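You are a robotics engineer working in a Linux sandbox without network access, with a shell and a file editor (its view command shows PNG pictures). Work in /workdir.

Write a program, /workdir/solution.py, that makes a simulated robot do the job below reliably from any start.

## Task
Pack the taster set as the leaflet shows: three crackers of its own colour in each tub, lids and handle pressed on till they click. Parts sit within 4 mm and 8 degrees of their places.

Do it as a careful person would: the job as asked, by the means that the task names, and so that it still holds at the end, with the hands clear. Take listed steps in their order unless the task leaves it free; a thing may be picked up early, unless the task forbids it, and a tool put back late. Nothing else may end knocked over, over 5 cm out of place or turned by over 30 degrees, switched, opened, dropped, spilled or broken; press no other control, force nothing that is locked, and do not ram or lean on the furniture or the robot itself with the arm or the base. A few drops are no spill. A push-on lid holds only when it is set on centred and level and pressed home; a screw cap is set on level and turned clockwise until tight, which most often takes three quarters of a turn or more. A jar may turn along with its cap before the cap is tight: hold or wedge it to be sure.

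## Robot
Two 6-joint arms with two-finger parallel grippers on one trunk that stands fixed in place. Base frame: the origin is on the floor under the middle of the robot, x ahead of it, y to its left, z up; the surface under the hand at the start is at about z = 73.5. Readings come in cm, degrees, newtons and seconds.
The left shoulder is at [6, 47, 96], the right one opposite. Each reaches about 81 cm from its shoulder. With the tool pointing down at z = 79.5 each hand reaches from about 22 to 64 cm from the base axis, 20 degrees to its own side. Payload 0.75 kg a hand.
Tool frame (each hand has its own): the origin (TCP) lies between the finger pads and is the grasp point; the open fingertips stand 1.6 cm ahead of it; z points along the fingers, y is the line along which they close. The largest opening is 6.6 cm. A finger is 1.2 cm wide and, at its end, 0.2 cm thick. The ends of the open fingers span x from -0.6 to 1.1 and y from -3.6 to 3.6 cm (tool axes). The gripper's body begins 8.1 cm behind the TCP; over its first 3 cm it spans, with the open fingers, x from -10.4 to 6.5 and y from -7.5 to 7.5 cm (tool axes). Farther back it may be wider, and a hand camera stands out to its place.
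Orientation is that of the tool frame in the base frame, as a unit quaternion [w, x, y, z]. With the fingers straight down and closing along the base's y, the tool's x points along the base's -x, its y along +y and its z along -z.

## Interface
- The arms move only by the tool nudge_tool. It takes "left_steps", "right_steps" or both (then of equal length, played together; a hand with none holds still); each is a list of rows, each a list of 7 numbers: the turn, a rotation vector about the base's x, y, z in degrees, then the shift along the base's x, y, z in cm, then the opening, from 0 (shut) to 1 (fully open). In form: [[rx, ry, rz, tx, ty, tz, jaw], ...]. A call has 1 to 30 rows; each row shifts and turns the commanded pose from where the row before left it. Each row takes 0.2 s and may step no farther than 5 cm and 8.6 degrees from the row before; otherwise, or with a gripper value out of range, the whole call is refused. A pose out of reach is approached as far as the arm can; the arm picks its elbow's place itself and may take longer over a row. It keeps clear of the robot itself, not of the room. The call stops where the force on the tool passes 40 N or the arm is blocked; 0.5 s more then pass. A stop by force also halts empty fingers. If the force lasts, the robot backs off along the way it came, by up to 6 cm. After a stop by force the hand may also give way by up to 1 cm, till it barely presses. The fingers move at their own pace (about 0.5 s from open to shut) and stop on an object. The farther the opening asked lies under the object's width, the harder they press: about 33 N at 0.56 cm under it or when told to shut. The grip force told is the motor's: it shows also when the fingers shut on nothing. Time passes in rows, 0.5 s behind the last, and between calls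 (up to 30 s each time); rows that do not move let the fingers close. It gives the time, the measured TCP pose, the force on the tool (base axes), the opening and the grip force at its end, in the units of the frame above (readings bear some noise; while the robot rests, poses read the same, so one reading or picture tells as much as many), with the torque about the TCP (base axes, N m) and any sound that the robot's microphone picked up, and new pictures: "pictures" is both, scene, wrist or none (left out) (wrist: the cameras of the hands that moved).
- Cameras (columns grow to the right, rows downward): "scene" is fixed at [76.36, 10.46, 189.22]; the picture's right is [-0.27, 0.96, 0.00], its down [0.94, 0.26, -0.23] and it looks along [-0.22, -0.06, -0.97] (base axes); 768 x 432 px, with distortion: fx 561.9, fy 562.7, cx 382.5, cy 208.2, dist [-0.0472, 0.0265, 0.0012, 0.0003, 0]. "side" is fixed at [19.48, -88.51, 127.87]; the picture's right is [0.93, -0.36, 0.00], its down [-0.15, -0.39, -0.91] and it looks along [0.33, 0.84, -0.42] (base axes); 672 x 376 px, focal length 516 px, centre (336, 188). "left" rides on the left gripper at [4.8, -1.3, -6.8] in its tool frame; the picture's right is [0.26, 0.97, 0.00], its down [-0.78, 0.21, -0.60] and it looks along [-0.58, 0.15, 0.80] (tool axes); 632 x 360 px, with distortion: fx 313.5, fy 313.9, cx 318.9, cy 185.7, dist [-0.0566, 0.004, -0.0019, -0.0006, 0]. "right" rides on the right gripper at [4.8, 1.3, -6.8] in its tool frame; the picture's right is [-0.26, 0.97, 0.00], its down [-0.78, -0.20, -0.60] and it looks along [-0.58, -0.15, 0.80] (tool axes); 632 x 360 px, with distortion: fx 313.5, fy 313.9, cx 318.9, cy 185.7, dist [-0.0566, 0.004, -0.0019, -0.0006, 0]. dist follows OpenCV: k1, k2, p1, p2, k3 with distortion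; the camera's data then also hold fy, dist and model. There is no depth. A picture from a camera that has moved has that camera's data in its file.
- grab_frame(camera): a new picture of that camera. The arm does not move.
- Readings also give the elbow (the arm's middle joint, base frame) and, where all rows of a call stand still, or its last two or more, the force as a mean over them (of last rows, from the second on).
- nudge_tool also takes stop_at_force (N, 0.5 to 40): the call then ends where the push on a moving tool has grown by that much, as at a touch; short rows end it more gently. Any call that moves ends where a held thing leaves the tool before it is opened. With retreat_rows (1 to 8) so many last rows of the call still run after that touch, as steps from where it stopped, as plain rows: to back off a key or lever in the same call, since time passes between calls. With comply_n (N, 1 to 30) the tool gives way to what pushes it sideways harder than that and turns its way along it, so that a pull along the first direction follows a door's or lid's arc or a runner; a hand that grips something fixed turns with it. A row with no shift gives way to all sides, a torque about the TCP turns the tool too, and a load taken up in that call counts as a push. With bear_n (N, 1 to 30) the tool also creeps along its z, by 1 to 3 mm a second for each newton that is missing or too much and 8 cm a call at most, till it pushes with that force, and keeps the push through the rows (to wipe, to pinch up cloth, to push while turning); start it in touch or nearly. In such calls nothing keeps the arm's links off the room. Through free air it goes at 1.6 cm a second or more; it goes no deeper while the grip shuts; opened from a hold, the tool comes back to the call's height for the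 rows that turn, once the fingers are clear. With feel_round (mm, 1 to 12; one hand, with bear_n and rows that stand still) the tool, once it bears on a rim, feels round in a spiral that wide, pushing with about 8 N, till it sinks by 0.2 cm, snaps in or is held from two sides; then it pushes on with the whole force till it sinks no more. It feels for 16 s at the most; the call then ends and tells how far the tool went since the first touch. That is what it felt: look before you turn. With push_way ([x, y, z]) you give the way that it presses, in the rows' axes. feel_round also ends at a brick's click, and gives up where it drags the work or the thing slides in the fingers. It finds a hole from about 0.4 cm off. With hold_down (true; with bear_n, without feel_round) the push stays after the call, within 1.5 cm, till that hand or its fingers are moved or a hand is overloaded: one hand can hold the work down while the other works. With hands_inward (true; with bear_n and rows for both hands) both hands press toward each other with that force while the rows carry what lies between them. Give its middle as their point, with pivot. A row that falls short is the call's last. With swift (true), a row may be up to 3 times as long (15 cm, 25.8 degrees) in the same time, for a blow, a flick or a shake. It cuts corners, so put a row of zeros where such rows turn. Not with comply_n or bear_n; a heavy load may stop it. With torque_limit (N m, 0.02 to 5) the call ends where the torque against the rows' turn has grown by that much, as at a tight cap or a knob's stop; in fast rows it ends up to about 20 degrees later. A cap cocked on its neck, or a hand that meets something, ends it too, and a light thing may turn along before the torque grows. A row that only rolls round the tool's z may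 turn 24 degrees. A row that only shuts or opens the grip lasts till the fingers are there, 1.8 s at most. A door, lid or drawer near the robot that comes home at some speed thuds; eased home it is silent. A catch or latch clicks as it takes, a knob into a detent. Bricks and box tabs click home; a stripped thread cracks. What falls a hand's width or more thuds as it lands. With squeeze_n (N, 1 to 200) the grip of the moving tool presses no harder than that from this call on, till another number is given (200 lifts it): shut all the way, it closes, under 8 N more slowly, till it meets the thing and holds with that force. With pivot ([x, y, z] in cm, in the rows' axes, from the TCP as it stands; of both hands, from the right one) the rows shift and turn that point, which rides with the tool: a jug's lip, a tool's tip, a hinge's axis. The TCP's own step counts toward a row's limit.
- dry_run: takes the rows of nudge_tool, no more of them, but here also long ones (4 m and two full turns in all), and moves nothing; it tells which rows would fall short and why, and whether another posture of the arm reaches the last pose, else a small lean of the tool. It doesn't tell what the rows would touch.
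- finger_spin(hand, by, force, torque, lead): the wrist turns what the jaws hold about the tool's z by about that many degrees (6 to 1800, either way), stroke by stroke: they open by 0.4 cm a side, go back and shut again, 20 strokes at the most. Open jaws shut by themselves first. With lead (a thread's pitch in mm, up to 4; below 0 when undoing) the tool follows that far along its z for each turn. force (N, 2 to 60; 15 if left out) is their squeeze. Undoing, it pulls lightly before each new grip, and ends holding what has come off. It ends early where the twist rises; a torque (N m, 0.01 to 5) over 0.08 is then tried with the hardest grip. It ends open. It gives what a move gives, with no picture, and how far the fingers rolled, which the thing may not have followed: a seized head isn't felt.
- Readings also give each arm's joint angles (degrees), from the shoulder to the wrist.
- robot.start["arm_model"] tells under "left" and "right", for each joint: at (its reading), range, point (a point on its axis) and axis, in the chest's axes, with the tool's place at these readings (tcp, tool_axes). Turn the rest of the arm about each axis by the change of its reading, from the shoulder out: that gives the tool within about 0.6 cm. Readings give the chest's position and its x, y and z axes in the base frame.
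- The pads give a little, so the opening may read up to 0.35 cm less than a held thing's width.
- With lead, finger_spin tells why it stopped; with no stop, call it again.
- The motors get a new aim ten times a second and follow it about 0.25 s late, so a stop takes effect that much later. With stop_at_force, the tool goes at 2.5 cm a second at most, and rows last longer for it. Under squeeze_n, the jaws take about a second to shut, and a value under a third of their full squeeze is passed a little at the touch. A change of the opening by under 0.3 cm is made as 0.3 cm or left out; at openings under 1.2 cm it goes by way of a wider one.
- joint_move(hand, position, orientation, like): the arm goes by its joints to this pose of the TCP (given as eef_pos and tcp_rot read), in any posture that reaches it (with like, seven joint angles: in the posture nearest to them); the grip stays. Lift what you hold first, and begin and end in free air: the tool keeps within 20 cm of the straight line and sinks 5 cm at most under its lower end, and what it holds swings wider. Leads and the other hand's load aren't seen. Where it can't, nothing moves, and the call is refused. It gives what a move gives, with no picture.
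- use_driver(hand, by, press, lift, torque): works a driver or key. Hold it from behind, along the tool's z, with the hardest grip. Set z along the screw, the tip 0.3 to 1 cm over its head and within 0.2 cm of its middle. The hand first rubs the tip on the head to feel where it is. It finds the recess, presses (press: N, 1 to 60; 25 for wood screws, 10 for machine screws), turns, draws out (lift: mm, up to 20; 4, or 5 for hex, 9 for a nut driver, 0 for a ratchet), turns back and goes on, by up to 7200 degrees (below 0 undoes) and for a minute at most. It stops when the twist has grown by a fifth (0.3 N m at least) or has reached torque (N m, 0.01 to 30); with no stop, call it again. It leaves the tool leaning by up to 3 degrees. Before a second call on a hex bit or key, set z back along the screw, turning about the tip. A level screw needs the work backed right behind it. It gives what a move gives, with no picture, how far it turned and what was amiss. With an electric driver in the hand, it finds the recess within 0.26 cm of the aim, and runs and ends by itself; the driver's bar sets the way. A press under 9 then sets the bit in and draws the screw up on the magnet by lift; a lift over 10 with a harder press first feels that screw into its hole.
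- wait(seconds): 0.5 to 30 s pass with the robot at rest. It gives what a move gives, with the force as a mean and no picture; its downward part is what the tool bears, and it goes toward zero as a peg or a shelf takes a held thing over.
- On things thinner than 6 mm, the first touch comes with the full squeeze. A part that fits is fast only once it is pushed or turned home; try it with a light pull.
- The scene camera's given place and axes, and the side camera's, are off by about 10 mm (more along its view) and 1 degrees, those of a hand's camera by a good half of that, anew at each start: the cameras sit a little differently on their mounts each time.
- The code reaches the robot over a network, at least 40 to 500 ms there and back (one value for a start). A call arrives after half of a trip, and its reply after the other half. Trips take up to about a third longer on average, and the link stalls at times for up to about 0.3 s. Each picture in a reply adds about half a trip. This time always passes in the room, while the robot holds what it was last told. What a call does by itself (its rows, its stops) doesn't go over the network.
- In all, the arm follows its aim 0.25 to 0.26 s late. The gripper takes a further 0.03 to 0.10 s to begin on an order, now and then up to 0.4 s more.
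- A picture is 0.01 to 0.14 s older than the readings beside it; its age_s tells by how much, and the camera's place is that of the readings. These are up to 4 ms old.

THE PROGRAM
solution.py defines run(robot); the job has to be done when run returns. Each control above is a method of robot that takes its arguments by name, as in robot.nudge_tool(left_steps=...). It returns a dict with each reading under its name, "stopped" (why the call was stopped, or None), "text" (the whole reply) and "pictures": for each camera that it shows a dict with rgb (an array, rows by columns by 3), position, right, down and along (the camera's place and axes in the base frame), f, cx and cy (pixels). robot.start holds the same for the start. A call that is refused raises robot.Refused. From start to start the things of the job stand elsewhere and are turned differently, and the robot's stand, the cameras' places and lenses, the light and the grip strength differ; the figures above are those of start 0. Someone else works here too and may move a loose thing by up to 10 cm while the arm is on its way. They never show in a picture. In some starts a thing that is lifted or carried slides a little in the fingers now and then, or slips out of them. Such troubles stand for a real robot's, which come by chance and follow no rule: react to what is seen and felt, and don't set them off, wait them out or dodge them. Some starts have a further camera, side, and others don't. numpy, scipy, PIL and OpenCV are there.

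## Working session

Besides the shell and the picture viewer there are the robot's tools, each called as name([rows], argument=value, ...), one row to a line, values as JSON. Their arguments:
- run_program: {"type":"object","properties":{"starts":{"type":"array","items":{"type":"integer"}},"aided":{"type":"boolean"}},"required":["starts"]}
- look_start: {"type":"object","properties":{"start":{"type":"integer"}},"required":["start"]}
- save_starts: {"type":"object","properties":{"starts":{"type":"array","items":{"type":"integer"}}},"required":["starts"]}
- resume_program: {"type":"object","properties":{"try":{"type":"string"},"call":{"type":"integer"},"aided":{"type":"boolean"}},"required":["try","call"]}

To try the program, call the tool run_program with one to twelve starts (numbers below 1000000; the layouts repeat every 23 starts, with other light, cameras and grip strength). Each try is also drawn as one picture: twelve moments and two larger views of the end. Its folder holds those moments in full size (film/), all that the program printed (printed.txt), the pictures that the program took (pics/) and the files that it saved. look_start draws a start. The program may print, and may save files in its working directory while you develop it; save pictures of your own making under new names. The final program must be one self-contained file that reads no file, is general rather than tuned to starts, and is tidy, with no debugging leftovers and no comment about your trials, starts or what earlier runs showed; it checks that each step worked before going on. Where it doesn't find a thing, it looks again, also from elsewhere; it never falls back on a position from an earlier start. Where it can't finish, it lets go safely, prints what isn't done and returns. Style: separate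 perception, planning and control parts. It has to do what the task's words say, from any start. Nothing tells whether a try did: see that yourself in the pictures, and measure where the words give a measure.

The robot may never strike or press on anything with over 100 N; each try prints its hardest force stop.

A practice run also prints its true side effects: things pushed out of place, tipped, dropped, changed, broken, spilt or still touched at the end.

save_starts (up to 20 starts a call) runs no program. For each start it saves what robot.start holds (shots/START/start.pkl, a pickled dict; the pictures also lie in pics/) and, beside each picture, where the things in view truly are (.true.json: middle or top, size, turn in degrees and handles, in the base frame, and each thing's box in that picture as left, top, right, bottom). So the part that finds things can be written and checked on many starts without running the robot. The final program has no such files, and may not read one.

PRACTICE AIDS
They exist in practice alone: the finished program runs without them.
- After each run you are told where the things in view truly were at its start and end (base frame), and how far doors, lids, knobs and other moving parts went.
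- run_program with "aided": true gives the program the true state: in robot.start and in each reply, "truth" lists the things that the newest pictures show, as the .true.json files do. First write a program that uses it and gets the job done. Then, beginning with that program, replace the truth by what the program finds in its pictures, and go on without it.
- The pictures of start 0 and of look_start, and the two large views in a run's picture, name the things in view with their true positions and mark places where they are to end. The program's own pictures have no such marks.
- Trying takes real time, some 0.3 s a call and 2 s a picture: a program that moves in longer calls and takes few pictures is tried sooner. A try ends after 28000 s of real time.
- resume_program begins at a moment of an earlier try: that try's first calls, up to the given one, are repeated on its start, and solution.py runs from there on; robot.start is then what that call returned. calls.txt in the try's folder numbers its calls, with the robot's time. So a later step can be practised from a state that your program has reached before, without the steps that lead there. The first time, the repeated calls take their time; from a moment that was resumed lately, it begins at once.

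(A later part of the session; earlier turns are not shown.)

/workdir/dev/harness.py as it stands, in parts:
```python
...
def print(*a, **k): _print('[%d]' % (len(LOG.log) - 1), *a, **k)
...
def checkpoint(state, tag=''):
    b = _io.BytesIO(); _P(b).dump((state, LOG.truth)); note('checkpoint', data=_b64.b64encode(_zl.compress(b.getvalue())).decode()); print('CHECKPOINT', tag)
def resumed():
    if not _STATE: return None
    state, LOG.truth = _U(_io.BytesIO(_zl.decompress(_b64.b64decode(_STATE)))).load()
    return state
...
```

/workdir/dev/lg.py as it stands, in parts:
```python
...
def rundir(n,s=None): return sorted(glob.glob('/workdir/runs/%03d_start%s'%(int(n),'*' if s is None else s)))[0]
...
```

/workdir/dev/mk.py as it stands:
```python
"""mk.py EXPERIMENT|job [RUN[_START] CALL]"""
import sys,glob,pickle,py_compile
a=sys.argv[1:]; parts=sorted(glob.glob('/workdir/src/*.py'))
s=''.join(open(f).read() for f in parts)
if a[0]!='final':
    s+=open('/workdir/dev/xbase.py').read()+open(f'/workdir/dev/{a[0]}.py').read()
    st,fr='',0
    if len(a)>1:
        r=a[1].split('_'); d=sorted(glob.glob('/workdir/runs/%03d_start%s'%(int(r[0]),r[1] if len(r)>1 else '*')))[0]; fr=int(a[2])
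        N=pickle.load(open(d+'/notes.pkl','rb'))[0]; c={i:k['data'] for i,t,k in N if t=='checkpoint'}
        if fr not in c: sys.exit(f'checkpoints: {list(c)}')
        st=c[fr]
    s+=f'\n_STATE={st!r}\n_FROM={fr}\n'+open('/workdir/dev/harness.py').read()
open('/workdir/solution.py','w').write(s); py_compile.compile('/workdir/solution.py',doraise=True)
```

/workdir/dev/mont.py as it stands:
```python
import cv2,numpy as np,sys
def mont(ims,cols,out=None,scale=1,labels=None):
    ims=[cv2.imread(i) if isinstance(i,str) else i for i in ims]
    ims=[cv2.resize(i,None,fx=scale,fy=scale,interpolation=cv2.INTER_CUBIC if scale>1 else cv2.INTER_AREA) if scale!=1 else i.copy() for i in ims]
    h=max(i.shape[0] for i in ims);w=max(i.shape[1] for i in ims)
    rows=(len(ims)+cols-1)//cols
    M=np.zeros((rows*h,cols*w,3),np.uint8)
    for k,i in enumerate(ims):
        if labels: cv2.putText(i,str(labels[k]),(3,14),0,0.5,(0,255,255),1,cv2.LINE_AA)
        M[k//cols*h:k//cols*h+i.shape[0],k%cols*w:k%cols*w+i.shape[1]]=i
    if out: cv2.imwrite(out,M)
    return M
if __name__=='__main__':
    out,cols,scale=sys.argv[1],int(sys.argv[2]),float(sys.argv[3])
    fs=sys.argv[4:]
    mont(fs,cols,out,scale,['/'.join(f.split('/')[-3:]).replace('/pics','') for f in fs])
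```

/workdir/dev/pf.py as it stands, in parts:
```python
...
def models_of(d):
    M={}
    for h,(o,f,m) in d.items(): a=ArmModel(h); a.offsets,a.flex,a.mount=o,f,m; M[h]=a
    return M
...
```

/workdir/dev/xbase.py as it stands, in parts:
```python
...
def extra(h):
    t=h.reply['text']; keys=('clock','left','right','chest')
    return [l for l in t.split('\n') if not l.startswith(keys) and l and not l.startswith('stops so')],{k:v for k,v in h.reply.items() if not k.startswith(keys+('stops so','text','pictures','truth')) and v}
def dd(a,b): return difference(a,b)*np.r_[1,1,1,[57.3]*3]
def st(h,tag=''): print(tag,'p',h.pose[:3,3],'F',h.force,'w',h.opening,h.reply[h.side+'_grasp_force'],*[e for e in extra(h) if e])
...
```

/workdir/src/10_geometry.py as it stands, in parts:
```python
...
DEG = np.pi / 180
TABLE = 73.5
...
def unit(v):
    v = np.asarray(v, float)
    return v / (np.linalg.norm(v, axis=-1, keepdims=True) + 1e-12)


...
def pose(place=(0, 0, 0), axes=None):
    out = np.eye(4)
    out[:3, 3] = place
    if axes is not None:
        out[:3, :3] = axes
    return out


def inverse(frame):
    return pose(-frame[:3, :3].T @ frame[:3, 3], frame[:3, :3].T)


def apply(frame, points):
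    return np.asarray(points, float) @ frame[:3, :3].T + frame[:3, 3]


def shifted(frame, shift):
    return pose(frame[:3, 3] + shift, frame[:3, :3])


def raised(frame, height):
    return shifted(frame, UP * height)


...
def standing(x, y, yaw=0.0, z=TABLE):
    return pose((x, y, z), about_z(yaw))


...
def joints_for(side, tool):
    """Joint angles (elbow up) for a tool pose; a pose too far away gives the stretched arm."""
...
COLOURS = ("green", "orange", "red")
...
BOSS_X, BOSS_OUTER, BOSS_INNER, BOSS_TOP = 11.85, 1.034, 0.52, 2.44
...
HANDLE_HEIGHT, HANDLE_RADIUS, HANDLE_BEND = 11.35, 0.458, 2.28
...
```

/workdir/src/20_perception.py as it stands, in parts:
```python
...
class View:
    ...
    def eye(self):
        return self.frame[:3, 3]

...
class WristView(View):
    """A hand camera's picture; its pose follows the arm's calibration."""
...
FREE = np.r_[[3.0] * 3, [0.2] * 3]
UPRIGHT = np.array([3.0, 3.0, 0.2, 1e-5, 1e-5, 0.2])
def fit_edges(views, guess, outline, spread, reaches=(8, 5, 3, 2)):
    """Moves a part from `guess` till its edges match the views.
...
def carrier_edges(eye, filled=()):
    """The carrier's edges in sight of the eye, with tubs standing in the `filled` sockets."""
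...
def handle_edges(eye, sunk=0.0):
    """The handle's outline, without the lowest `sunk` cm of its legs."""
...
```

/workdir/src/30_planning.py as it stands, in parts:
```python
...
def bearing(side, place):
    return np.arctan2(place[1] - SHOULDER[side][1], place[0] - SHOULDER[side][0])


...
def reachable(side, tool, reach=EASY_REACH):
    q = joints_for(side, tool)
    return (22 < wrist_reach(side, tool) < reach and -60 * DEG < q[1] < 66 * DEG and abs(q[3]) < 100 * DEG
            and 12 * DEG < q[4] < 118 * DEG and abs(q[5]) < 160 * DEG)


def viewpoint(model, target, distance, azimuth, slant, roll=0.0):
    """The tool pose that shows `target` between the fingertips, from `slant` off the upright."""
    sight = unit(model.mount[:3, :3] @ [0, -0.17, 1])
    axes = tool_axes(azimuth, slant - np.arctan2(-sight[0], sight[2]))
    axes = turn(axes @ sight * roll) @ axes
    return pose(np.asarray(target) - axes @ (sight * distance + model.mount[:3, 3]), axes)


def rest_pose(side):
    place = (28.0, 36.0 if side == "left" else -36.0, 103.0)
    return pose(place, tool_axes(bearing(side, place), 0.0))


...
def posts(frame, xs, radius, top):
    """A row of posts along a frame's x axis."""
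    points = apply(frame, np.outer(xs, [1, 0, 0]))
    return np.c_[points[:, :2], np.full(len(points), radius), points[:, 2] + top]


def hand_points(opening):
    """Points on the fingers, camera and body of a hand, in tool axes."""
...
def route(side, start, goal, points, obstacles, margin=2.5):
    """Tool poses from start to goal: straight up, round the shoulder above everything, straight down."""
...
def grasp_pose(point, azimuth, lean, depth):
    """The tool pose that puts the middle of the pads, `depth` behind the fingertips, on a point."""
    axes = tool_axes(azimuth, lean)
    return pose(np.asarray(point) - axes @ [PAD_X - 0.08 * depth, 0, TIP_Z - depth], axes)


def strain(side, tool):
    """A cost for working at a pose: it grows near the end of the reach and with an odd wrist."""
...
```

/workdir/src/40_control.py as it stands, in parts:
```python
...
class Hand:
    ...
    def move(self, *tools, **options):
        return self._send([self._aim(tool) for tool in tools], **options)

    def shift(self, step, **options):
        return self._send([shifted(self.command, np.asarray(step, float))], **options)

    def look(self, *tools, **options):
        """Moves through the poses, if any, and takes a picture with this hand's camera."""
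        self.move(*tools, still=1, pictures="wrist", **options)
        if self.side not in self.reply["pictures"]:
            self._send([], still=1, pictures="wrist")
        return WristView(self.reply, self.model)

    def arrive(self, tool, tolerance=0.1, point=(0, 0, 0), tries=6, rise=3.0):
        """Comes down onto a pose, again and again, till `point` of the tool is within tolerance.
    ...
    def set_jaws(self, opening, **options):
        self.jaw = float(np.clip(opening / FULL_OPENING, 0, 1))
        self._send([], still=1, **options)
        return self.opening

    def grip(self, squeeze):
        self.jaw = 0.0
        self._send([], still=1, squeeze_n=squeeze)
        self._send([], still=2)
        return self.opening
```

View /workdir/v/a.png

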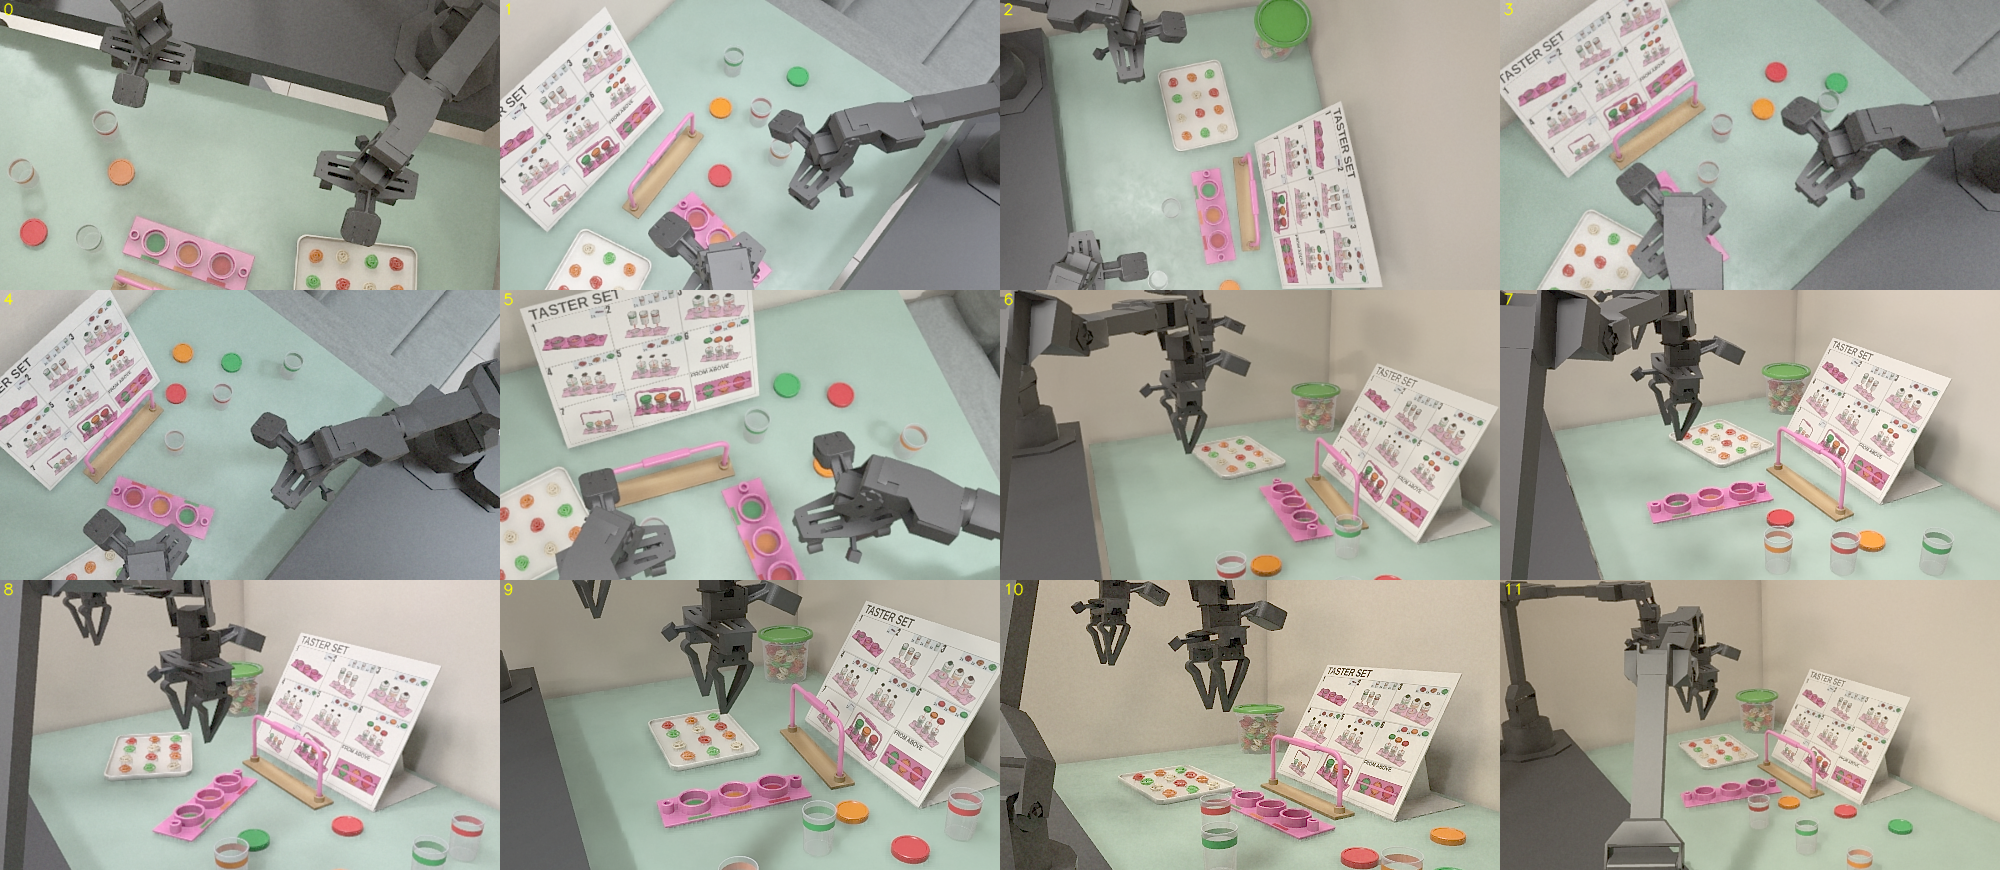

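```bash
cd /workdir && cat > dev/ho.py <<'E'
import sys; sys.path.insert(0,'/workdir/dev')
from pf import *
from scipy.spatial import cKDTree
def body(opening):
    P=[hand_points(opening)[:28]]
    for xs,ys,zs in (((-4,4),(-7.5,7.5),(-8.1,-12)),((-10.4,-4),(-2.8,2.8),(-8.1,-15)),((3.5,6.5),(-2.8,2.8),(-6,-9)),((-4,4),(-4,4),(-12,-24))):
        P.append(list(itertools.product(*[np.linspace(a,b,int(abs(b-a)/1.5)+2) for a,b in (xs,ys,zs)])))
    return np.vstack(P)
B=body(4); tree=cKDTree(B)
for sx,sy in ((67.35,3.4),(70,0),(60,0),(69,-8)):
  H=standing(sx,sy,np.pi/2,TABLE+.8)
  for g,t,e in (('left','right',1),('right','left',-1)):
    if e*sy<0: continue
    out=[]
    for zg in (4.5,6,7.5):
      p=apply(H,(e*BOSS_X,0,zg))
      for da in (-20,-10,0,10,20):
        for lean in (40,45,50,55,60):
          T=grasp_pose(p,bearing(g,p)+da*DEG,lean*DEG,1.0); c0=strain(g,T)
          if c0>3: continue
          held=inverse(T)@H
          G=grasp_pose(apply(H,(0,0,HANDLE_HEIGHT)),e*np.pi/2,0,.9)
          room=tree.query(apply(inverse(T)@G,B))[0].min()
          best=(np.inf,)
          for x in (40,44,48):
            for y in (-20,-16,-12,-8,-4):
              for yaw in range(-60,31,15):
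                M=standing(x,e*y,np.pi/2+e*yaw*DEG,TABLE+4)@inverse(H); c=strain(g,M@T)+strain(t,M@G)
                if c<best[0]: best=(round(c,2),x,y,yaw)
          out.append((round(c0+best[0]+max(4-room,0)**2,2),zg,da,lean,round(c0,2),round(room,1),best))
    out.sort(key=lambda o:o[0]); print(sx,sy,g)
    for o in out[:6]: print('  ',*o)
E
python dev/ho.py | sed 's/np.float64//g'
```

```text
67.35 3.4 left
   13.71 4.5 -20 50 2.41 0.9 ((1.87), 48, -20, -15)
   13.74 6 -10 40 0.72 0.4 ((0.22), 40, -20, -15)
   13.94 4.5 -10 40 0.74 0.4 ((0.31), 40, -20, -15)
   14.11 4.5 0 40 0.43 0.3 ((0.29), 40, -16, -30)
   14.17 7.5 0 45 0.66 0.4 ((0.28), 40, -20, -30)
   14.47 7.5 -20 45 1.24 0.4 ((0.53), 44, -20, -15)
70 0 left
   16.29 6 -10 50 2.47 0.5 ((1.52), 48, -20, -15)
   16.3 6 0 50 2.23 0.4 ((1.42), 44, -20, -30)
   16.34 7.5 0 45 2.83 0.4 ((0.29), 40, -20, -30)
   16.47 7.5 -10 50 2.27 0.4 ((1.25), 48, -20, -15)
   16.49 4.5 -10 50 2.73 0.5 ((1.84), 48, -20, -15)
   16.68 4.5 0 50 2.55 0.5 ((1.69), 48, -16, -30)
70 0 right
   16.29 6 10 50 2.47 0.5 ((1.52), 48, -20, -15)
   16.3 6 0 50 2.23 0.4 ((1.42), 44, -20, -30)
   16.34 7.5 0 45 2.83 0.4 ((0.29), 40, -20, -30)
   16.47 7.5 10 50 2.27 0.4 ((1.25), 48, -20, -15)
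   16.49 4.5 10 50 2.73 0.5 ((1.84), 48, -20, -15)
   16.68 4.5 0 50 2.55 0.5 ((1.69), 48, -16, -30)
60 0 left
   14.26 6 -20 40 1.0 0.4 ((0.39), 44, -20, 0)
   14.35 7.5 -20 40 0.9 0.4 ((0.37), 48, -16, 0)
   14.47 4.5 0 40 1.35 0.4 ((0.34), 48, -16, -15)
   14.5 4.5 10 40 1.22 0.4 ((0.27), 40, -16, -30)
   14.57 4.5 -20 40 1.13 0.4 ((0.47), 44, -20, 0)
   14.62 6 0 40 1.0 0.3 ((0.28), 40, -16, -30)
60 0 right
   14.26 6 20 40 1.0 0.4 ((0.39), 44, -20, 0)
   14.35 7.5 20 40 0.9 0.4 ((0.37), 48, -16, 0)
   14.47 4.5 0 40 1.35 0.4 ((0.34), 48, -16, -15)
   14.5 4.5 -10 40 1.22 0.4 ((0.27), 40, -16, -30)
   14.57 4.5 20 40 1.13 0.4 ((0.47), 44, -20, 0)
   14.62 6 0 40 1.0 0.3 ((0.28), 40, -16, -30)
69 -8 right
   13.52 4.5 0 40 0.28 0.4 ((0.27), 40, -16, -30)
   13.62 4.5 10 40 0.52 0.4 ((0.34), 48, -16, -15)
   14.01 6 0 40 0.2 0.3 ((0.13), 40, -16, -30)
   14.05 6 10 40 0.49 0.4 ((0.29), 40, -16, -30)
   14.2 4.5 20 45 1.35 0.5 ((0.82), 44, -20, -15)
   14.38 7.5 10 40 0.48 0.3 ((0.2), 44, -16, -15)
```

```bash
cd /workdir && cat > dev/ho.py <<'E'
import sys; sys.path.insert(0,'/workdir/dev')
from pf import *
from scipy.spatial import cKDTree
def body(opening):
    P=[hand_points(opening)[:28]]
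    for xs,ys,zs in (((-4,4),(-7.5,7.5),(-8.1,-12)),((-10.4,-4),(-2.8,2.8),(-8.1,-15)),((3.5,6.5),(-2.8,2.8),(-6,-9)),((-4,4),(-4,4),(-12,-24))):
        P.append(list(itertools.product(*[np.linspace(a,b,int(abs(b-a)/1.5)+2) for a,b in (xs,ys,zs)])))
    return np.vstack(P)
B=body(4); tree=cKDTree(B)
H=standing(67,0,np.pi/2,TABLE+.8)
for zg in (3.5,6):
  for az in (-15,-30,-45,-60):
    for lean in (40,50):
      T=grasp_pose(apply(H,(BOSS_X,0,zg)),az*DEG,lean*DEG,1.0); row=[]
      for way,tl,sh in ((1,0,0),(1,15,0),(1,25,0),(1,35,0),(1,0,3),(1,15,3),(1,25,3),(-1,0,0),(-1,0,3)):
        G=grasp_pose(apply(H,(-sh,0,HANDLE_HEIGHT)),way*np.pi/2,tl*DEG,.9)
        row.append(tree.query(apply(inverse(T)@G,B))[0].min())
      print(zg,az,lean,np.array(row).round(1), round(strain('left',T),1))
E
python dev/ho.py | sed 's/np.float64//g'
```

```text
3.5 -15 40 [0.3 1.6 4.  5.  1.6 4.6 6.9 2.5 5. ] 2.3
3.5 -15 50 [0.8 3.4 5.6 6.  2.3 5.7 8.1 3.1 6. ] 2.5
3.5 -30 40 [0.1 2.4 4.7 6.8 1.8 5.1 7.5 2.3 5.1] 1.4
3.5 -30 50 [1.2 4.2 6.5 8.2 2.9 6.5 8.9 3.3 6.2] inf
3.5 -45 40 [0.3 2.9 5.3 7.7 1.9 5.5 7.9 2.2 5. ] 2.3
3.5 -45 50 [1.4 4.9 7.2 9.5 3.5 7.1 9.5 3.7 6.6] 2.5
3.5 -60 40 [0.4 3.5 5.9 8.2 2.4 5.9 8.3 2.3 5.2] inf
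3.5 -60 50 [ 1.9  5.5  7.8 10.   3.9  7.5  9.9  4.2  7.2] 3.6
6 -15 40 [0.2 1.3 3.5 5.5 1.1 4.  6.4 2.4 3.6] 2.2
6 -15 50 [0.3 2.  4.3 6.1 1.6 4.7 7.1 3.  5. ] 2.0
6 -30 40 [0.3 1.5 3.7 6.2 1.  4.1 6.5 2.1 5. ] 1.4
6 -30 50 [0.4 2.6 5.  7.4 1.7 5.2 7.6 3.2 6.2] 2.5
6 -45 40 [0.1 1.6 4.  6.4 0.8 4.2 6.6 1.9 4.9] 2.2
6 -45 50 [0.6 3.2 5.6 7.9 2.2 5.6 8.  3.6 6.6] 2.0
6 -60 40 [0.4 2.1 4.5 6.7 0.9 4.5 6.8 2.1 5.1] inf
6 -60 50 [0.6 3.7 6.  8.3 2.7 6.  8.5 4.2 7.2] 3.3
```

```bash
cd /workdir && cat > dev/x9.py <<'E'
def go(h,goal,obs,load=np.zeros((0,3)),**k):
    h.trim=np.r_[0,0,h.SAG,0,0,0]
    return route(h.side,h.pose,goal,np.vstack([hand_points(h.opening),load]),obs)
def obstacles(C,stand=True):
    o=[posts(C,np.linspace(-10,10,9),4.3,8.3)]
    if stand: o.append(posts(standing(67.4,3.4,np.pi/2),np.linspace(-12,12,13),1.5,12.8))
    return np.vstack(o)
def vp(h,p,d,sl=30,az=0):
    for s in range(sl,85,3):
        T=viewpoint(h.model,p,d,bearing(h.side,p)+az*DEG,s*DEG)
        if reachable(h.side,T): return T
    print('no viewpoint'); return T
def hfit(vs,H,sunk,sp=FREE,tag=''):
    f=fit_edges(vs,H,lambda e:handle_edges(e,sunk),sp,(16,10,6,3,2)); print('handle',tag,f.agreeing,round(f.share,2),dd(f.frame,H),'sd',np.sqrt(np.diag(np.linalg.inv(f.information+1e-6*np.eye(6))))*np.r_[1,1,1,[57.3]*3]); return f
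def run(robot):
    j,_,_=resumed(); R,L=j.hands['right'],j.hands['left']; C=j.cal.carrier
    H=standing(67.35,3.4,np.pi/2,TABLE+12.14-HANDLE_HEIGHT)
    R.move(*go(R,rest_pose('right'),obstacles(C)))
    vs=[]
    for p,d,sl,az in (((0,0,4),32,50,10),((9,0,4),24,55,0)):
        vs.append(L.look(*go(L,vp(L,apply(H,p),d,sl,az),obstacles(C)))); f=hfit(vs[-1:],H,1.0,UPRIGHT)
    H=hfit(vs,H,1.0,UPRIGHT).frame
    p=apply(H,(BOSS_X,0,4.5)); T=grasp_pose(p,bearing('left',p),45*DEG,1.0); print('strain',strain('left',T))
    back=-unit(T[:3,2]*[1,1,0])
    L.move(*go(L,shifted(T,4*back+[0,0,1]),obstacles(C,False))); L.set_jaws(4.5); print('arrive',L.arrive(shifted(T,back*.01),.15,rise=2)); L.look(); checkpoint((j,H,T))
    L.grip(30); st(L,'grip'); held=inverse(L.pose)@H; L.look()
    for k in range(4):
        L.shift((0,0,1.0),speed=.5); v=L.look(); print('up',dd(L.pose,T),L.force,extra(L)); hfit([v],v.tool@held,1.0)
    checkpoint((j,H,T,held))
    load=apply(held,[[x,0,0] for x in(-12,12)]); best=(np.inf,)
    G=grasp_pose(apply(H,(0,0,HANDLE_HEIGHT)),np.pi/2,25*DEG,.9)
    for x in (42,45,48):
        for y in (-20,-16,-12,-8,-4):
            for yaw in range(-60,31,15):
                M=standing(x,y,np.pi/2+yaw*DEG,TABLE+4)@inverse(H); c=strain('left',M@T)+strain('right',M@G)
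                if c<best[0]: best=(c,x,y,yaw,M)
    print(best[:4]); M=best[4]
    L.move(*go(L,M@T,obstacles(C,False),load),speed=2.5); print('arrive',L.arrive(M@T,.5,rise=1.5)); H2=L.pose@held
    vs=[]
    for p,d,sl,az in (((0,0,5),32,40,30),((-11,0,2),20,50,30),((-11,0,2),18,50,0),((-3,0,6),28,30,0)):
        vs.append(R.look(vp(R,apply(H2,p),d,sl,az))); f=hfit(vs[-1:],H2,0)
    H2=hfit(vs,H2,0).frame
    R.look(vp(R,np.r_[67,3,74],35,45)); R.move(vp(R,apply(H2,(-3,0,6)),28,30))
    checkpoint((j,H2))
E
python dev/mk.py x9 14 333
```

```text
(no output)
```

resume_program(try="014_start15", call=333, aided=true)

```text
start 15: the program ran to its end; ended at 563 s after 29 calls; force stops 0; side effects: tt handle is still touched; picture: runs/016_start15/film.png
truly, at the start (base frame, cm): pink tub carrier middle [45.3, 3.0, 74.7], turned 178.0 degrees; green taster tub middle [42.6, -25.7, 77.1], turned 43.0 degrees; green wheel cracker middle [44.6, 33.2, 74.7], turned -163.0 degrees; green wheel cracker middle [43.8, 20.2, 74.7], turned 109.0 degrees; green wheel cracker middle [56.7, 32.6, 74.7], turned -119.0 degrees; orange taster tub middle [50.4, -37.4, 77.1], turned -163.0 degrees; orange wheel cracker middle [39.2, 23.0, 74.7], turned -127.0 degrees; orange wheel cracker middle [52.1, 35.2, 74.7], turned 56.0 degrees; orange wheel cracker middle [51.4, 22.7, 74.7], turned 39.0 degrees; red taster tub middle [54.5, -26.7, 77.1], turned 42.0 degrees; red wheel cracker middle [47.0, 37.7, 74.7], turned 53.0 degrees; red wheel cracker middle [46.7, 25.6, 74.7], turned -45.0 degrees; red wheel cracker middle [53.8, 27.5, 74.7], turned 142.0 degrees; green taster lid middle [69.8, -39.4, 74.1], turned 50.0 degrees; orange taster lid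 middle [68.8, -17.4, 74.1], turned 1.0 degrees; red taster lid middle [45.6, -9.9, 74.1], turned -35.0 degrees
truly, at the end (base frame, cm): pink tub carrier middle [28.9, -0.5, 74.7], turned 90.0 degrees; green taster tub middle [28.9, -7.8, 77.8], turned 106.0 degrees; green wheel cracker middle [44.6, 33.2, 74.7], turned -163.0 degrees; green wheel cracker middle [29.0, -7.8, 75.4], turned 78.0 degrees; green wheel cracker middle [56.7, 32.6, 74.7], turned -119.0 degrees; orange taster tub middle [28.7, -0.5, 77.8], turned -84.0 degrees; orange wheel cracker middle [29.0, -0.4, 75.4], turned -158.0 degrees; orange wheel cracker middle [29.3, -0.2, 77.1], turned 5.0 degrees; orange wheel cracker middle [27.9, -0.8, 78.5], turned -27.0 degrees; red taster tub middle [28.8, 6.7, 77.8], turned 98.0 degrees; red wheel cracker middle [29.3, 6.7, 77.1], turned 49.0 degrees; red wheel cracker middle [28.8, 6.2, 75.4], turned -82.0 degrees; red wheel cracker middle [28.7, 6.6, 78.7], turned 70.0 degrees; green taster lid middle [69.8, -39.4, 74.1], turned 50.0 degrees; orange taster lid middle [68.8, -17.4, 74.1], turned 1.0 degrees; red taster lid middle [28.8, 6.7, 81.2], turned 2.0 degrees
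[335] handle  192 0.99 [ 0.04 -0.14  0.09 -0.    0.    0.24] sd [0.09 0.02 0.03 0.26 0.52 0.44]
[336] handle  105 0.93 [-0.05 -0.1   0.09 -0.    0.    0.83] sd [0.51 0.15 0.09 0.39 1.76 1.27]
[336] handle  295 0.96 [ 0.02 -0.15  0.07 -0.    0.    0.43] sd [0.05 0.01 0.02 0.11 0.41 0.13]
[336] strain 1.2329452623783856
[340] arrive [-0.06 -0.04 -0.04]
[341] CHECKPOINT 
[343] grip p [67.1  15.21 79.53] F [-14.7   5.4   4.1] w 0.84 32.0
[346] up [ 0.02  0.05 -0.03  0.06  0.93  0.2 ] [ 9.8 -3.3 -2.8] ([], {})
[346] handle  18 0.75 [-0.18  0.07 -0.06 -0.58 -0.39  0.61] sd [ 61.7    1.57   1.88   5.98   6.25 299.19]
[348] up [-0.11  0.16  0.09  0.46  1.18  0.35] [15.  -6.7 -8.4] ([], {})
[348] handle  19 0.7 [-0.27  0.13 -0.1  -0.45  0.27  0.93] sd [ 68.2    2.18   2.62  12.69  20.34 332.47]
[350] up [-0.21  0.23  0.65  0.98  1.67  0.2 ] [ 5.4 -2.8 -8.8] ([], {})
[350] handle  19 0.7 [-0.21  0.1  -0.04 -0.6  -0.29  0.79] sd [ 72.54   2.04   3.1   14.62  18.32 354.23]
[352] up [-0.11  0.24  1.79  1.09  1.37  0.21] [10.1 -5.  -7.4] ([], {})
[352] handle  20 0.8 [-0.16  0.07 -0.02 -0.76 -0.77  0.6 ] sd [ 78.64   2.05   3.33  16.64  21.69 384.08]
[352] CHECKPOINT 
[352] (np.float64(0.9059317891604226), 45, -16, -30)
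[356] arrive [0.1  0.   0.03]
[357] handle  97 0.57 [ 0.33 -0.16  0.55 -0.06 -0.86 -0.61] sd [0.27 0.44 0.67 3.11 1.91 0.17]
[358] handle  130 0.78 [-0.05 -0.64  0.02 -0.33 -0.36 -0.5 ] sd [0.14 0.2  0.07 0.34 0.25 0.09]
[359] handle  160 0.85 [-0.17 -0.29 -0.22 -0.59 -0.07 -0.72] sd [0.14 0.09 0.03 0.11 0.2  0.19]
[360] handle  151 0.83 [ 0.14 -0.03 -0.15 -0.46 -0.17 -0.4 ] sd [0.09 0.02 0.13 0.23 0.54 0.14]
[360] handle  484 0.69 [ 0.29 -0.02 -0.32 -0.41 -0.25 -0.16] sd [0.02 0.01 0.01 0.09 0.1  0.04]
[362] CHECKPOINT 
[362] real s 58 cpu 1
```

```bash
cd /workdir && python dev/lg.py 16 v/h.png 3 1 335 336 341 344 352 357-361
```

```text
['335 left', '336 left', '341 left', '344 left', '352 left', '357 right', '358 right', '359 right', '360 right', '361 right']
```

View /workdir/v/h.png

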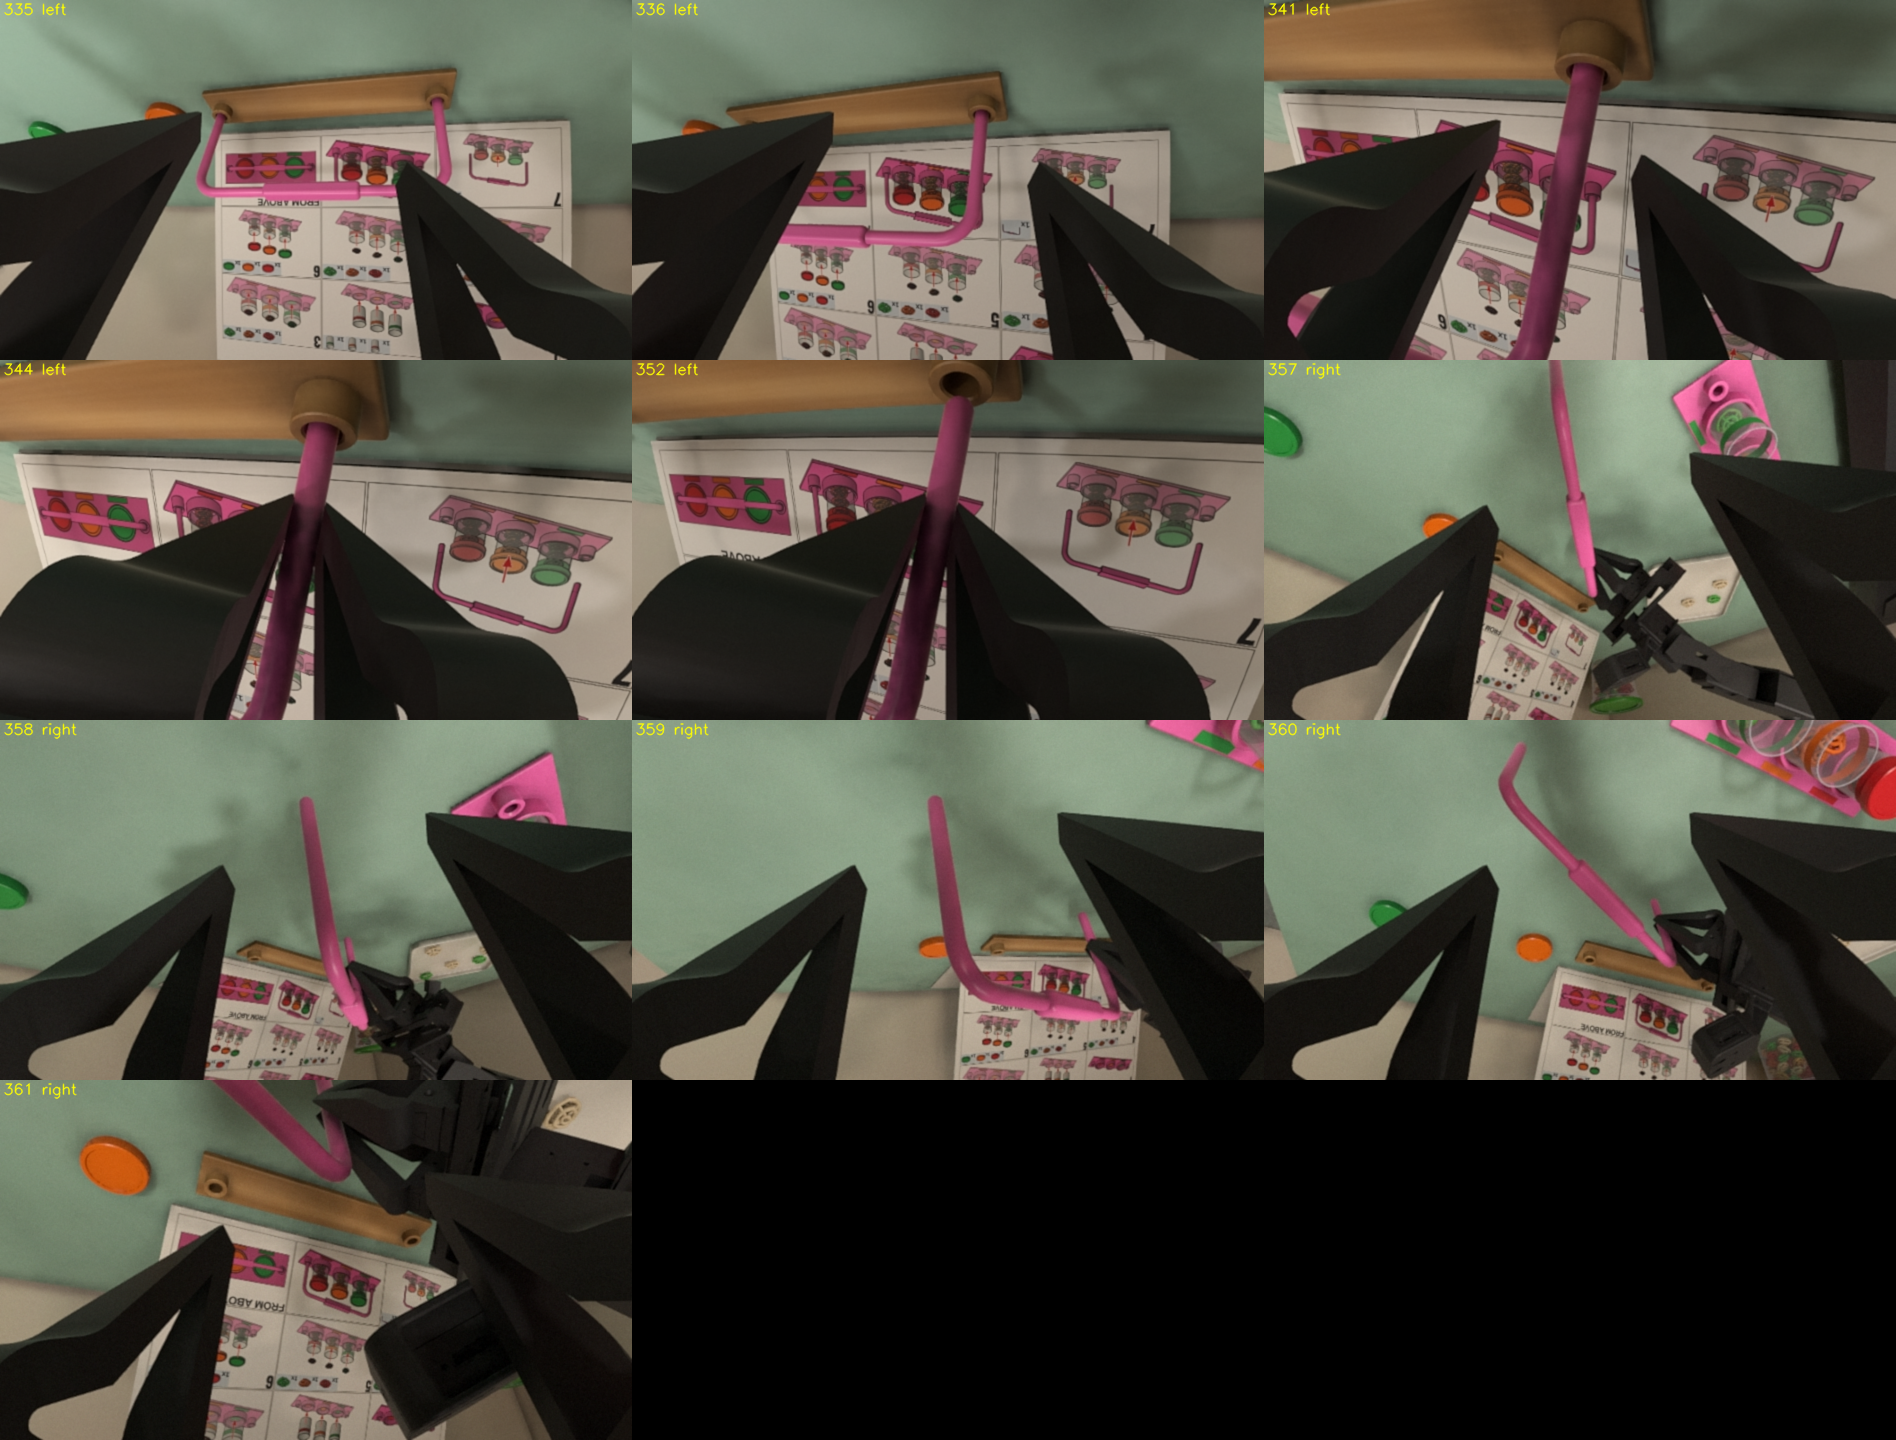

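```bash
cd /workdir && cat > dev/t7.py <<'E'
import sys; sys.path.insert(0,'/workdir/dev')
from pf import *
L=load(16); N,M=pickle.load(open(rundir(16)+'/notes.pkl','rb')); M=models_of(M)
V={i:WristView(L[i][2],M[s]) for i,s in ((341,'left'),(344,'left'),(352,'left'),(358,'right'),(359,'right'),(360,'right'))}
ims=[]
for i,c in ((341,(325,65)),(352,(325,35)),(358,(306,85)),(359,(303,85)),(359,(451,200)),(360,(256,30))):
    c=np.array(c); lo=np.maximum(c-35,0); a=V[i].rgb[lo[1]:lo[1]+70,lo[0]:lo[0]+70,::-1]; ims.append(cv2.resize(np.clip(a*1.4,0,255).astype(np.uint8),None,fx=7,fy=7,interpolation=cv2.INTER_CUBIC)); print(i,lo)
mont(ims,3,'v/a.png',1,[str(i) for i in range(6)])
E
python dev/t7.py
```

```text
341 [290  30]
352 [290   0]
358 [271  50]
359 [268  50]
359 [416 165]
360 [221   0]
```

View /workdir/v/a.png

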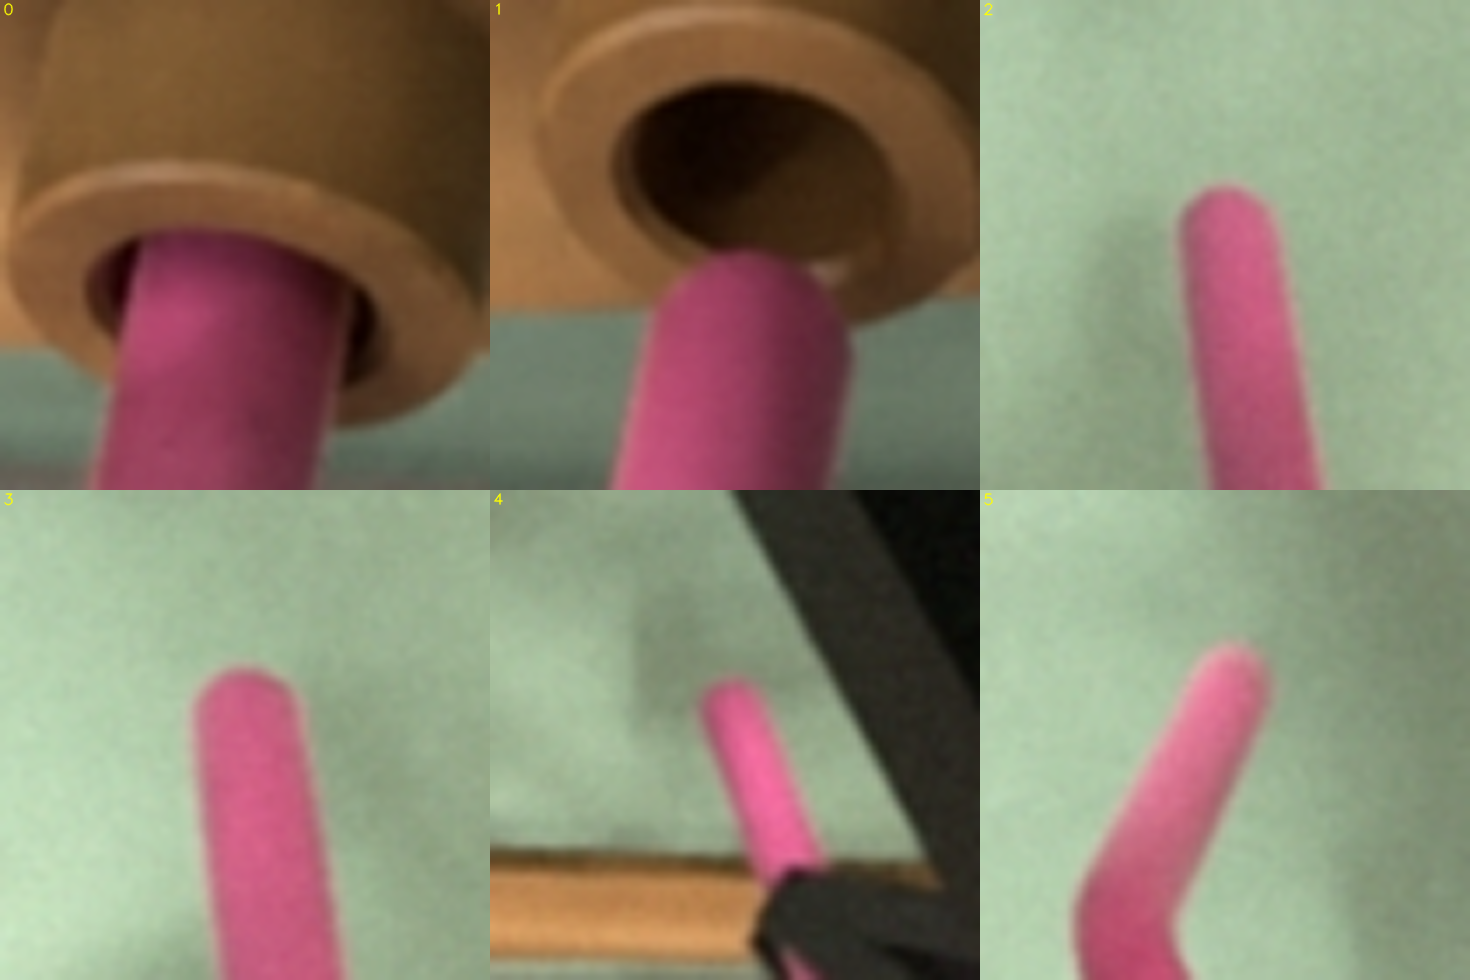

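```bash
cd /workdir && sed -n '1,/^def run/p' dev/x9.py | head -n -1 > dev/x10.py && cat >> dev/x10.py <<'E'
def run(robot):
    j,H=resumed(); R,L=j.hands['right'],j.hands['left']; C=j.cal.carrier
    v=R.look(vp(R,apply(H,(0,0,8)),24,25,-10)); H=hfit([v],H,0,np.r_[[.5]*3,[1*DEG]*3]).frame
    G=H@grasp_pose((0,0,HANDLE_HEIGHT),0,25*DEG,.7)
    v=R.look(raised(G,4)); f=hfit([v],H,0,np.r_[[.4]*3,[1*DEG]*3]); H=f.frame; G=H@grasp_pose((0,0,HANDLE_HEIGHT),0,25*DEG,.7)
    R.set_jaws(4); print('arrive',R.arrive(G,.12,rise=2.5),dd(R.pose,G)); v=R.look(); hfit([v],H,0); checkpoint((j,H))
    R.grip(33); st(R,'grip'); print(dd(R.pose,G)); held=inverse(R.pose)@H
    L.set_jaws(5); st(L); L.shift(-5*unit(L.pose[:3,2]*[1,1,0]),speed=2); L.set_jaws(6.6); v=R.look(); hfit([v],R.pose@held,0)
    L.move(*go(L,rest_pose('left'),obstacles(C,False)))
    load=apply(held,[[x,0,0] for x in(-12,12)]); S=C@pose((0,0,BOSS_TOP)); T=S@inverse(held); print('strain',strain('right',T))
    R.move(*go(R,raised(T,2),obstacles(C,False),load),speed=2.5); print('arrive',R.arrive(raised(T,1.5),.2,held[:3,3],rise=2)); R.look(); checkpoint((j,held))
    for p,d,sl,az in (((3,0,5),30,45,25),((6,0,4),24,50,35),((0,0,5),30,50,50),((6,0,4),26,45,-60),((11,0,3),18,45,0)):
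        V=vp(L,apply(C,p),d,sl,az); print(V[:3,3],joints_for('left',V)/DEG)
        v=L.look(V); f=hfit([v],R.pose@held,0); g=fit_edges([v],C,lambda e:carrier_edges(e,COLOURS),FREE); print('car',g.agreeing,g.share,dd(g.frame,C))
        print('  pegs',apply(inverse(g.frame)@f.frame,[[-BOSS_X,0,0],[BOSS_X,0,0]]).ravel())
        L.move(shifted(V,-6*V[:3,2]))
    checkpoint((j,held))
E
python dev/mk.py x10 16 362
```

```text
(no output)
```

resume_program(try="016_start15", call=362, aided=true)

```text
start 15: the program ran to its end; ended at 609 s after 28 calls; force stops 0; side effects: tt handle is still touched; picture: runs/017_start15/film.png
truly, at the start (base frame, cm): pink tub carrier middle [45.3, 3.0, 74.7], turned 178.0 degrees; green taster tub middle [42.6, -25.7, 77.1], turned 43.0 degrees; green wheel cracker middle [44.6, 33.2, 74.7], turned -163.0 degrees; green wheel cracker middle [43.8, 20.2, 74.7], turned 109.0 degrees; green wheel cracker middle [56.7, 32.6, 74.7], turned -119.0 degrees; orange taster tub middle [50.4, -37.4, 77.1], turned -163.0 degrees; orange wheel cracker middle [39.2, 23.0, 74.7], turned -127.0 degrees; orange wheel cracker middle [52.1, 35.2, 74.7], turned 56.0 degrees; orange wheel cracker middle [51.4, 22.7, 74.7], turned 39.0 degrees; red taster tub middle [54.5, -26.7, 77.1], turned 42.0 degrees; red wheel cracker middle [47.0, 37.7, 74.7], turned 53.0 degrees; red wheel cracker middle [46.7, 25.6, 74.7], turned -45.0 degrees; red wheel cracker middle [53.8, 27.5, 74.7], turned 142.0 degrees; green taster lid middle [69.8, -39.4, 74.1], turned 50.0 degrees; orange taster lid middle [68.8, -17.4, 74.1], turned 1.0 degrees; red taster lid middle [45.6, -9.9, 74.1], turned -35.0 degrees
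truly, at the end (base frame, cm): pink tub carrier middle [28.9, -0.5, 74.7], turned 90.0 degrees; green taster tub middle [28.9, -7.8, 77.8], turned 106.0 degrees; green wheel cracker middle [44.6, 33.2, 74.7], turned -163.0 degrees; green wheel cracker middle [29.0, -7.8, 75.4], turned 78.0 degrees; green wheel cracker middle [56.7, 32.6, 74.7], turned -119.0 degrees; orange taster tub middle [28.7, -0.5, 77.8], turned -84.0 degrees; orange wheel cracker middle [29.0, -0.4, 75.4], turned -158.0 degrees; orange wheel cracker middle [29.3, -0.2, 77.1], turned 5.0 degrees; orange wheel cracker middle [27.9, -0.8, 78.5], turned -27.0 degrees; red taster tub middle [28.8, 6.7, 77.8], turned 98.0 degrees; red wheel cracker middle [29.3, 6.7, 77.1], turned 49.0 degrees; red wheel cracker middle [28.8, 6.2, 75.4], turned -82.0 degrees; green taster lid middle [69.8, -39.4, 74.1], turned 50.0 degrees; orange taster lid middle [68.8, -17.4, 74.1], turned 1.0 degrees; red taster lid middle [28.8, 6.7, 81.2], turned 2.0 degrees; pink carrier handle middle [28.6, -0.4, 83.0], turned -91.0 degrees
[363] handle  95 0.65 [-0.21 -0.09 -0.27  0.1  -0.19 -0.1 ] sd [0.06 0.03 0.12 0.51 0.46 0.2 ]
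[364] handle  37 0.41 [ 0.03 -0.13  0.    0.05  0.4   0.81] sd [ 1.82  2.18  2.33 13.47  9.76  3.7 ]
[367] arrive [0.05 0.1  0.12] [ 0.05  0.1   0.12  0.43 -0.   -0.27]
[368] handle  48 0.55 [-0.98 -0.99  1.12 -0.95  0.37 -1.05] sd [2.02 3.39 0.12 0.88 0.92 0.31]
[368] CHECKPOINT 
[370] grip p [ 45.15 -16.16  89.38] F [2.4 1.5 4.4] w 1.48 31.7
[370] [ 0.05  0.09  0.02  0.5  -0.09 -0.27]
[371]  p [50.8  -5.48 82.2 ] F [ 4.5 -3.8  0.8] w 4.98 0.0
[374] handle  47 0.52 [-1.67 -2.73  1.1  -2.95  0.52 -1.2 ] sd [0.81 1.37 0.1  0.63 0.48 0.16]
[375] strain 0.43120501591435156
[379] arrive [-0.06  0.07  0.05]
[380] CHECKPOINT 
[380] [16.45  9.01 94.66] [-81.13   2.05 112.03  16.31  52.97 -51.76]
[381] handle  142 0.93 [-0.33  0.18 -0.22  0.3   0.82  0.24] sd [0.21 0.06 0.07 0.41 0.67 0.64]
[381] car 75 0.9036144578313253 [-0.02 -0.04  0.   -0.12  0.35  0.04]
[381]   pegs [-11.57   0.41   3.62  12.13   0.38   3.86]
[382] [18.6   8.59 88.58] [-81.35   9.9  116.31  29.18  43.37 -74.86]
[383] handle  79 0.92 [-0.77  0.06 -0.19 -0.42  0.51 -1.09] sd [0.85 0.03 0.12 0.38 2.92 1.24]
[383] car 111 0.940677966101695 [-0.11  0.02  0.02  0.36  0.67  0.33]
[383]   pegs [-11.7    1.12   3.88  11.99   0.41   3.62]
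[384] [13.66  0.89 93.41] [-90.29  20.28  90.08  25.7   65.81 -85.94]
[385] handle  108 0.98 [-0.1   0.07 -0.36 -0.22 -0.02 -0.09] sd [0.08 0.06 0.05 0.35 0.77 0.76]
[385] car 120 0.9230769230769231 [ 0.03  0.01 -0.02  0.18  0.52  0.3 ]
[385]   pegs [-11.71   0.36   3.67  11.99   0.08   3.56]
[386] [32.58 16.05 90.85] [-40.27  13.43 104.56 -21.69  60.7   91.33]
[387] handle  82 0.7 [ 0.27  0.84 -0.43  1.1  -0.55 -0.99] sd [0.17 0.41 0.19 0.71 0.51 0.35]
[387] car 94 0.8545454545454545 [ 0.12 -0.   -0.02 -0.11  0.03  0.01]
[387]   pegs [-10.94   0.18   3.27  12.75  -0.36   3.83]
[388] [25.   14.47 84.23] [-60.09   8.66 127.57   1.7   24.75  -3.61]
[389] handle  115 0.82 [-0.6   0.65 -0.48 -0.03  0.95  0.36] sd [0.09 0.12 0.02 0.1  0.25 0.19]
[389] car 42 0.6666666666666666 [ 0.75 -0.39 -0.45 -1.35 -1.08  1.62]
[389]   pegs [-10.78   1.63   3.69  12.9    0.98   4.28]
[390] CHECKPOINT 
[390] real s 61 cpu 1
```

```bash
cd /workdir && python dev/lg.py 17 v/h.png 3 1 363 364 368 374 380-390
```

```text
['363 right', '364 right', '368 right', '374 right', '380 right', '381 left', '383 left', '385 left', '387 left', '389 left']
```

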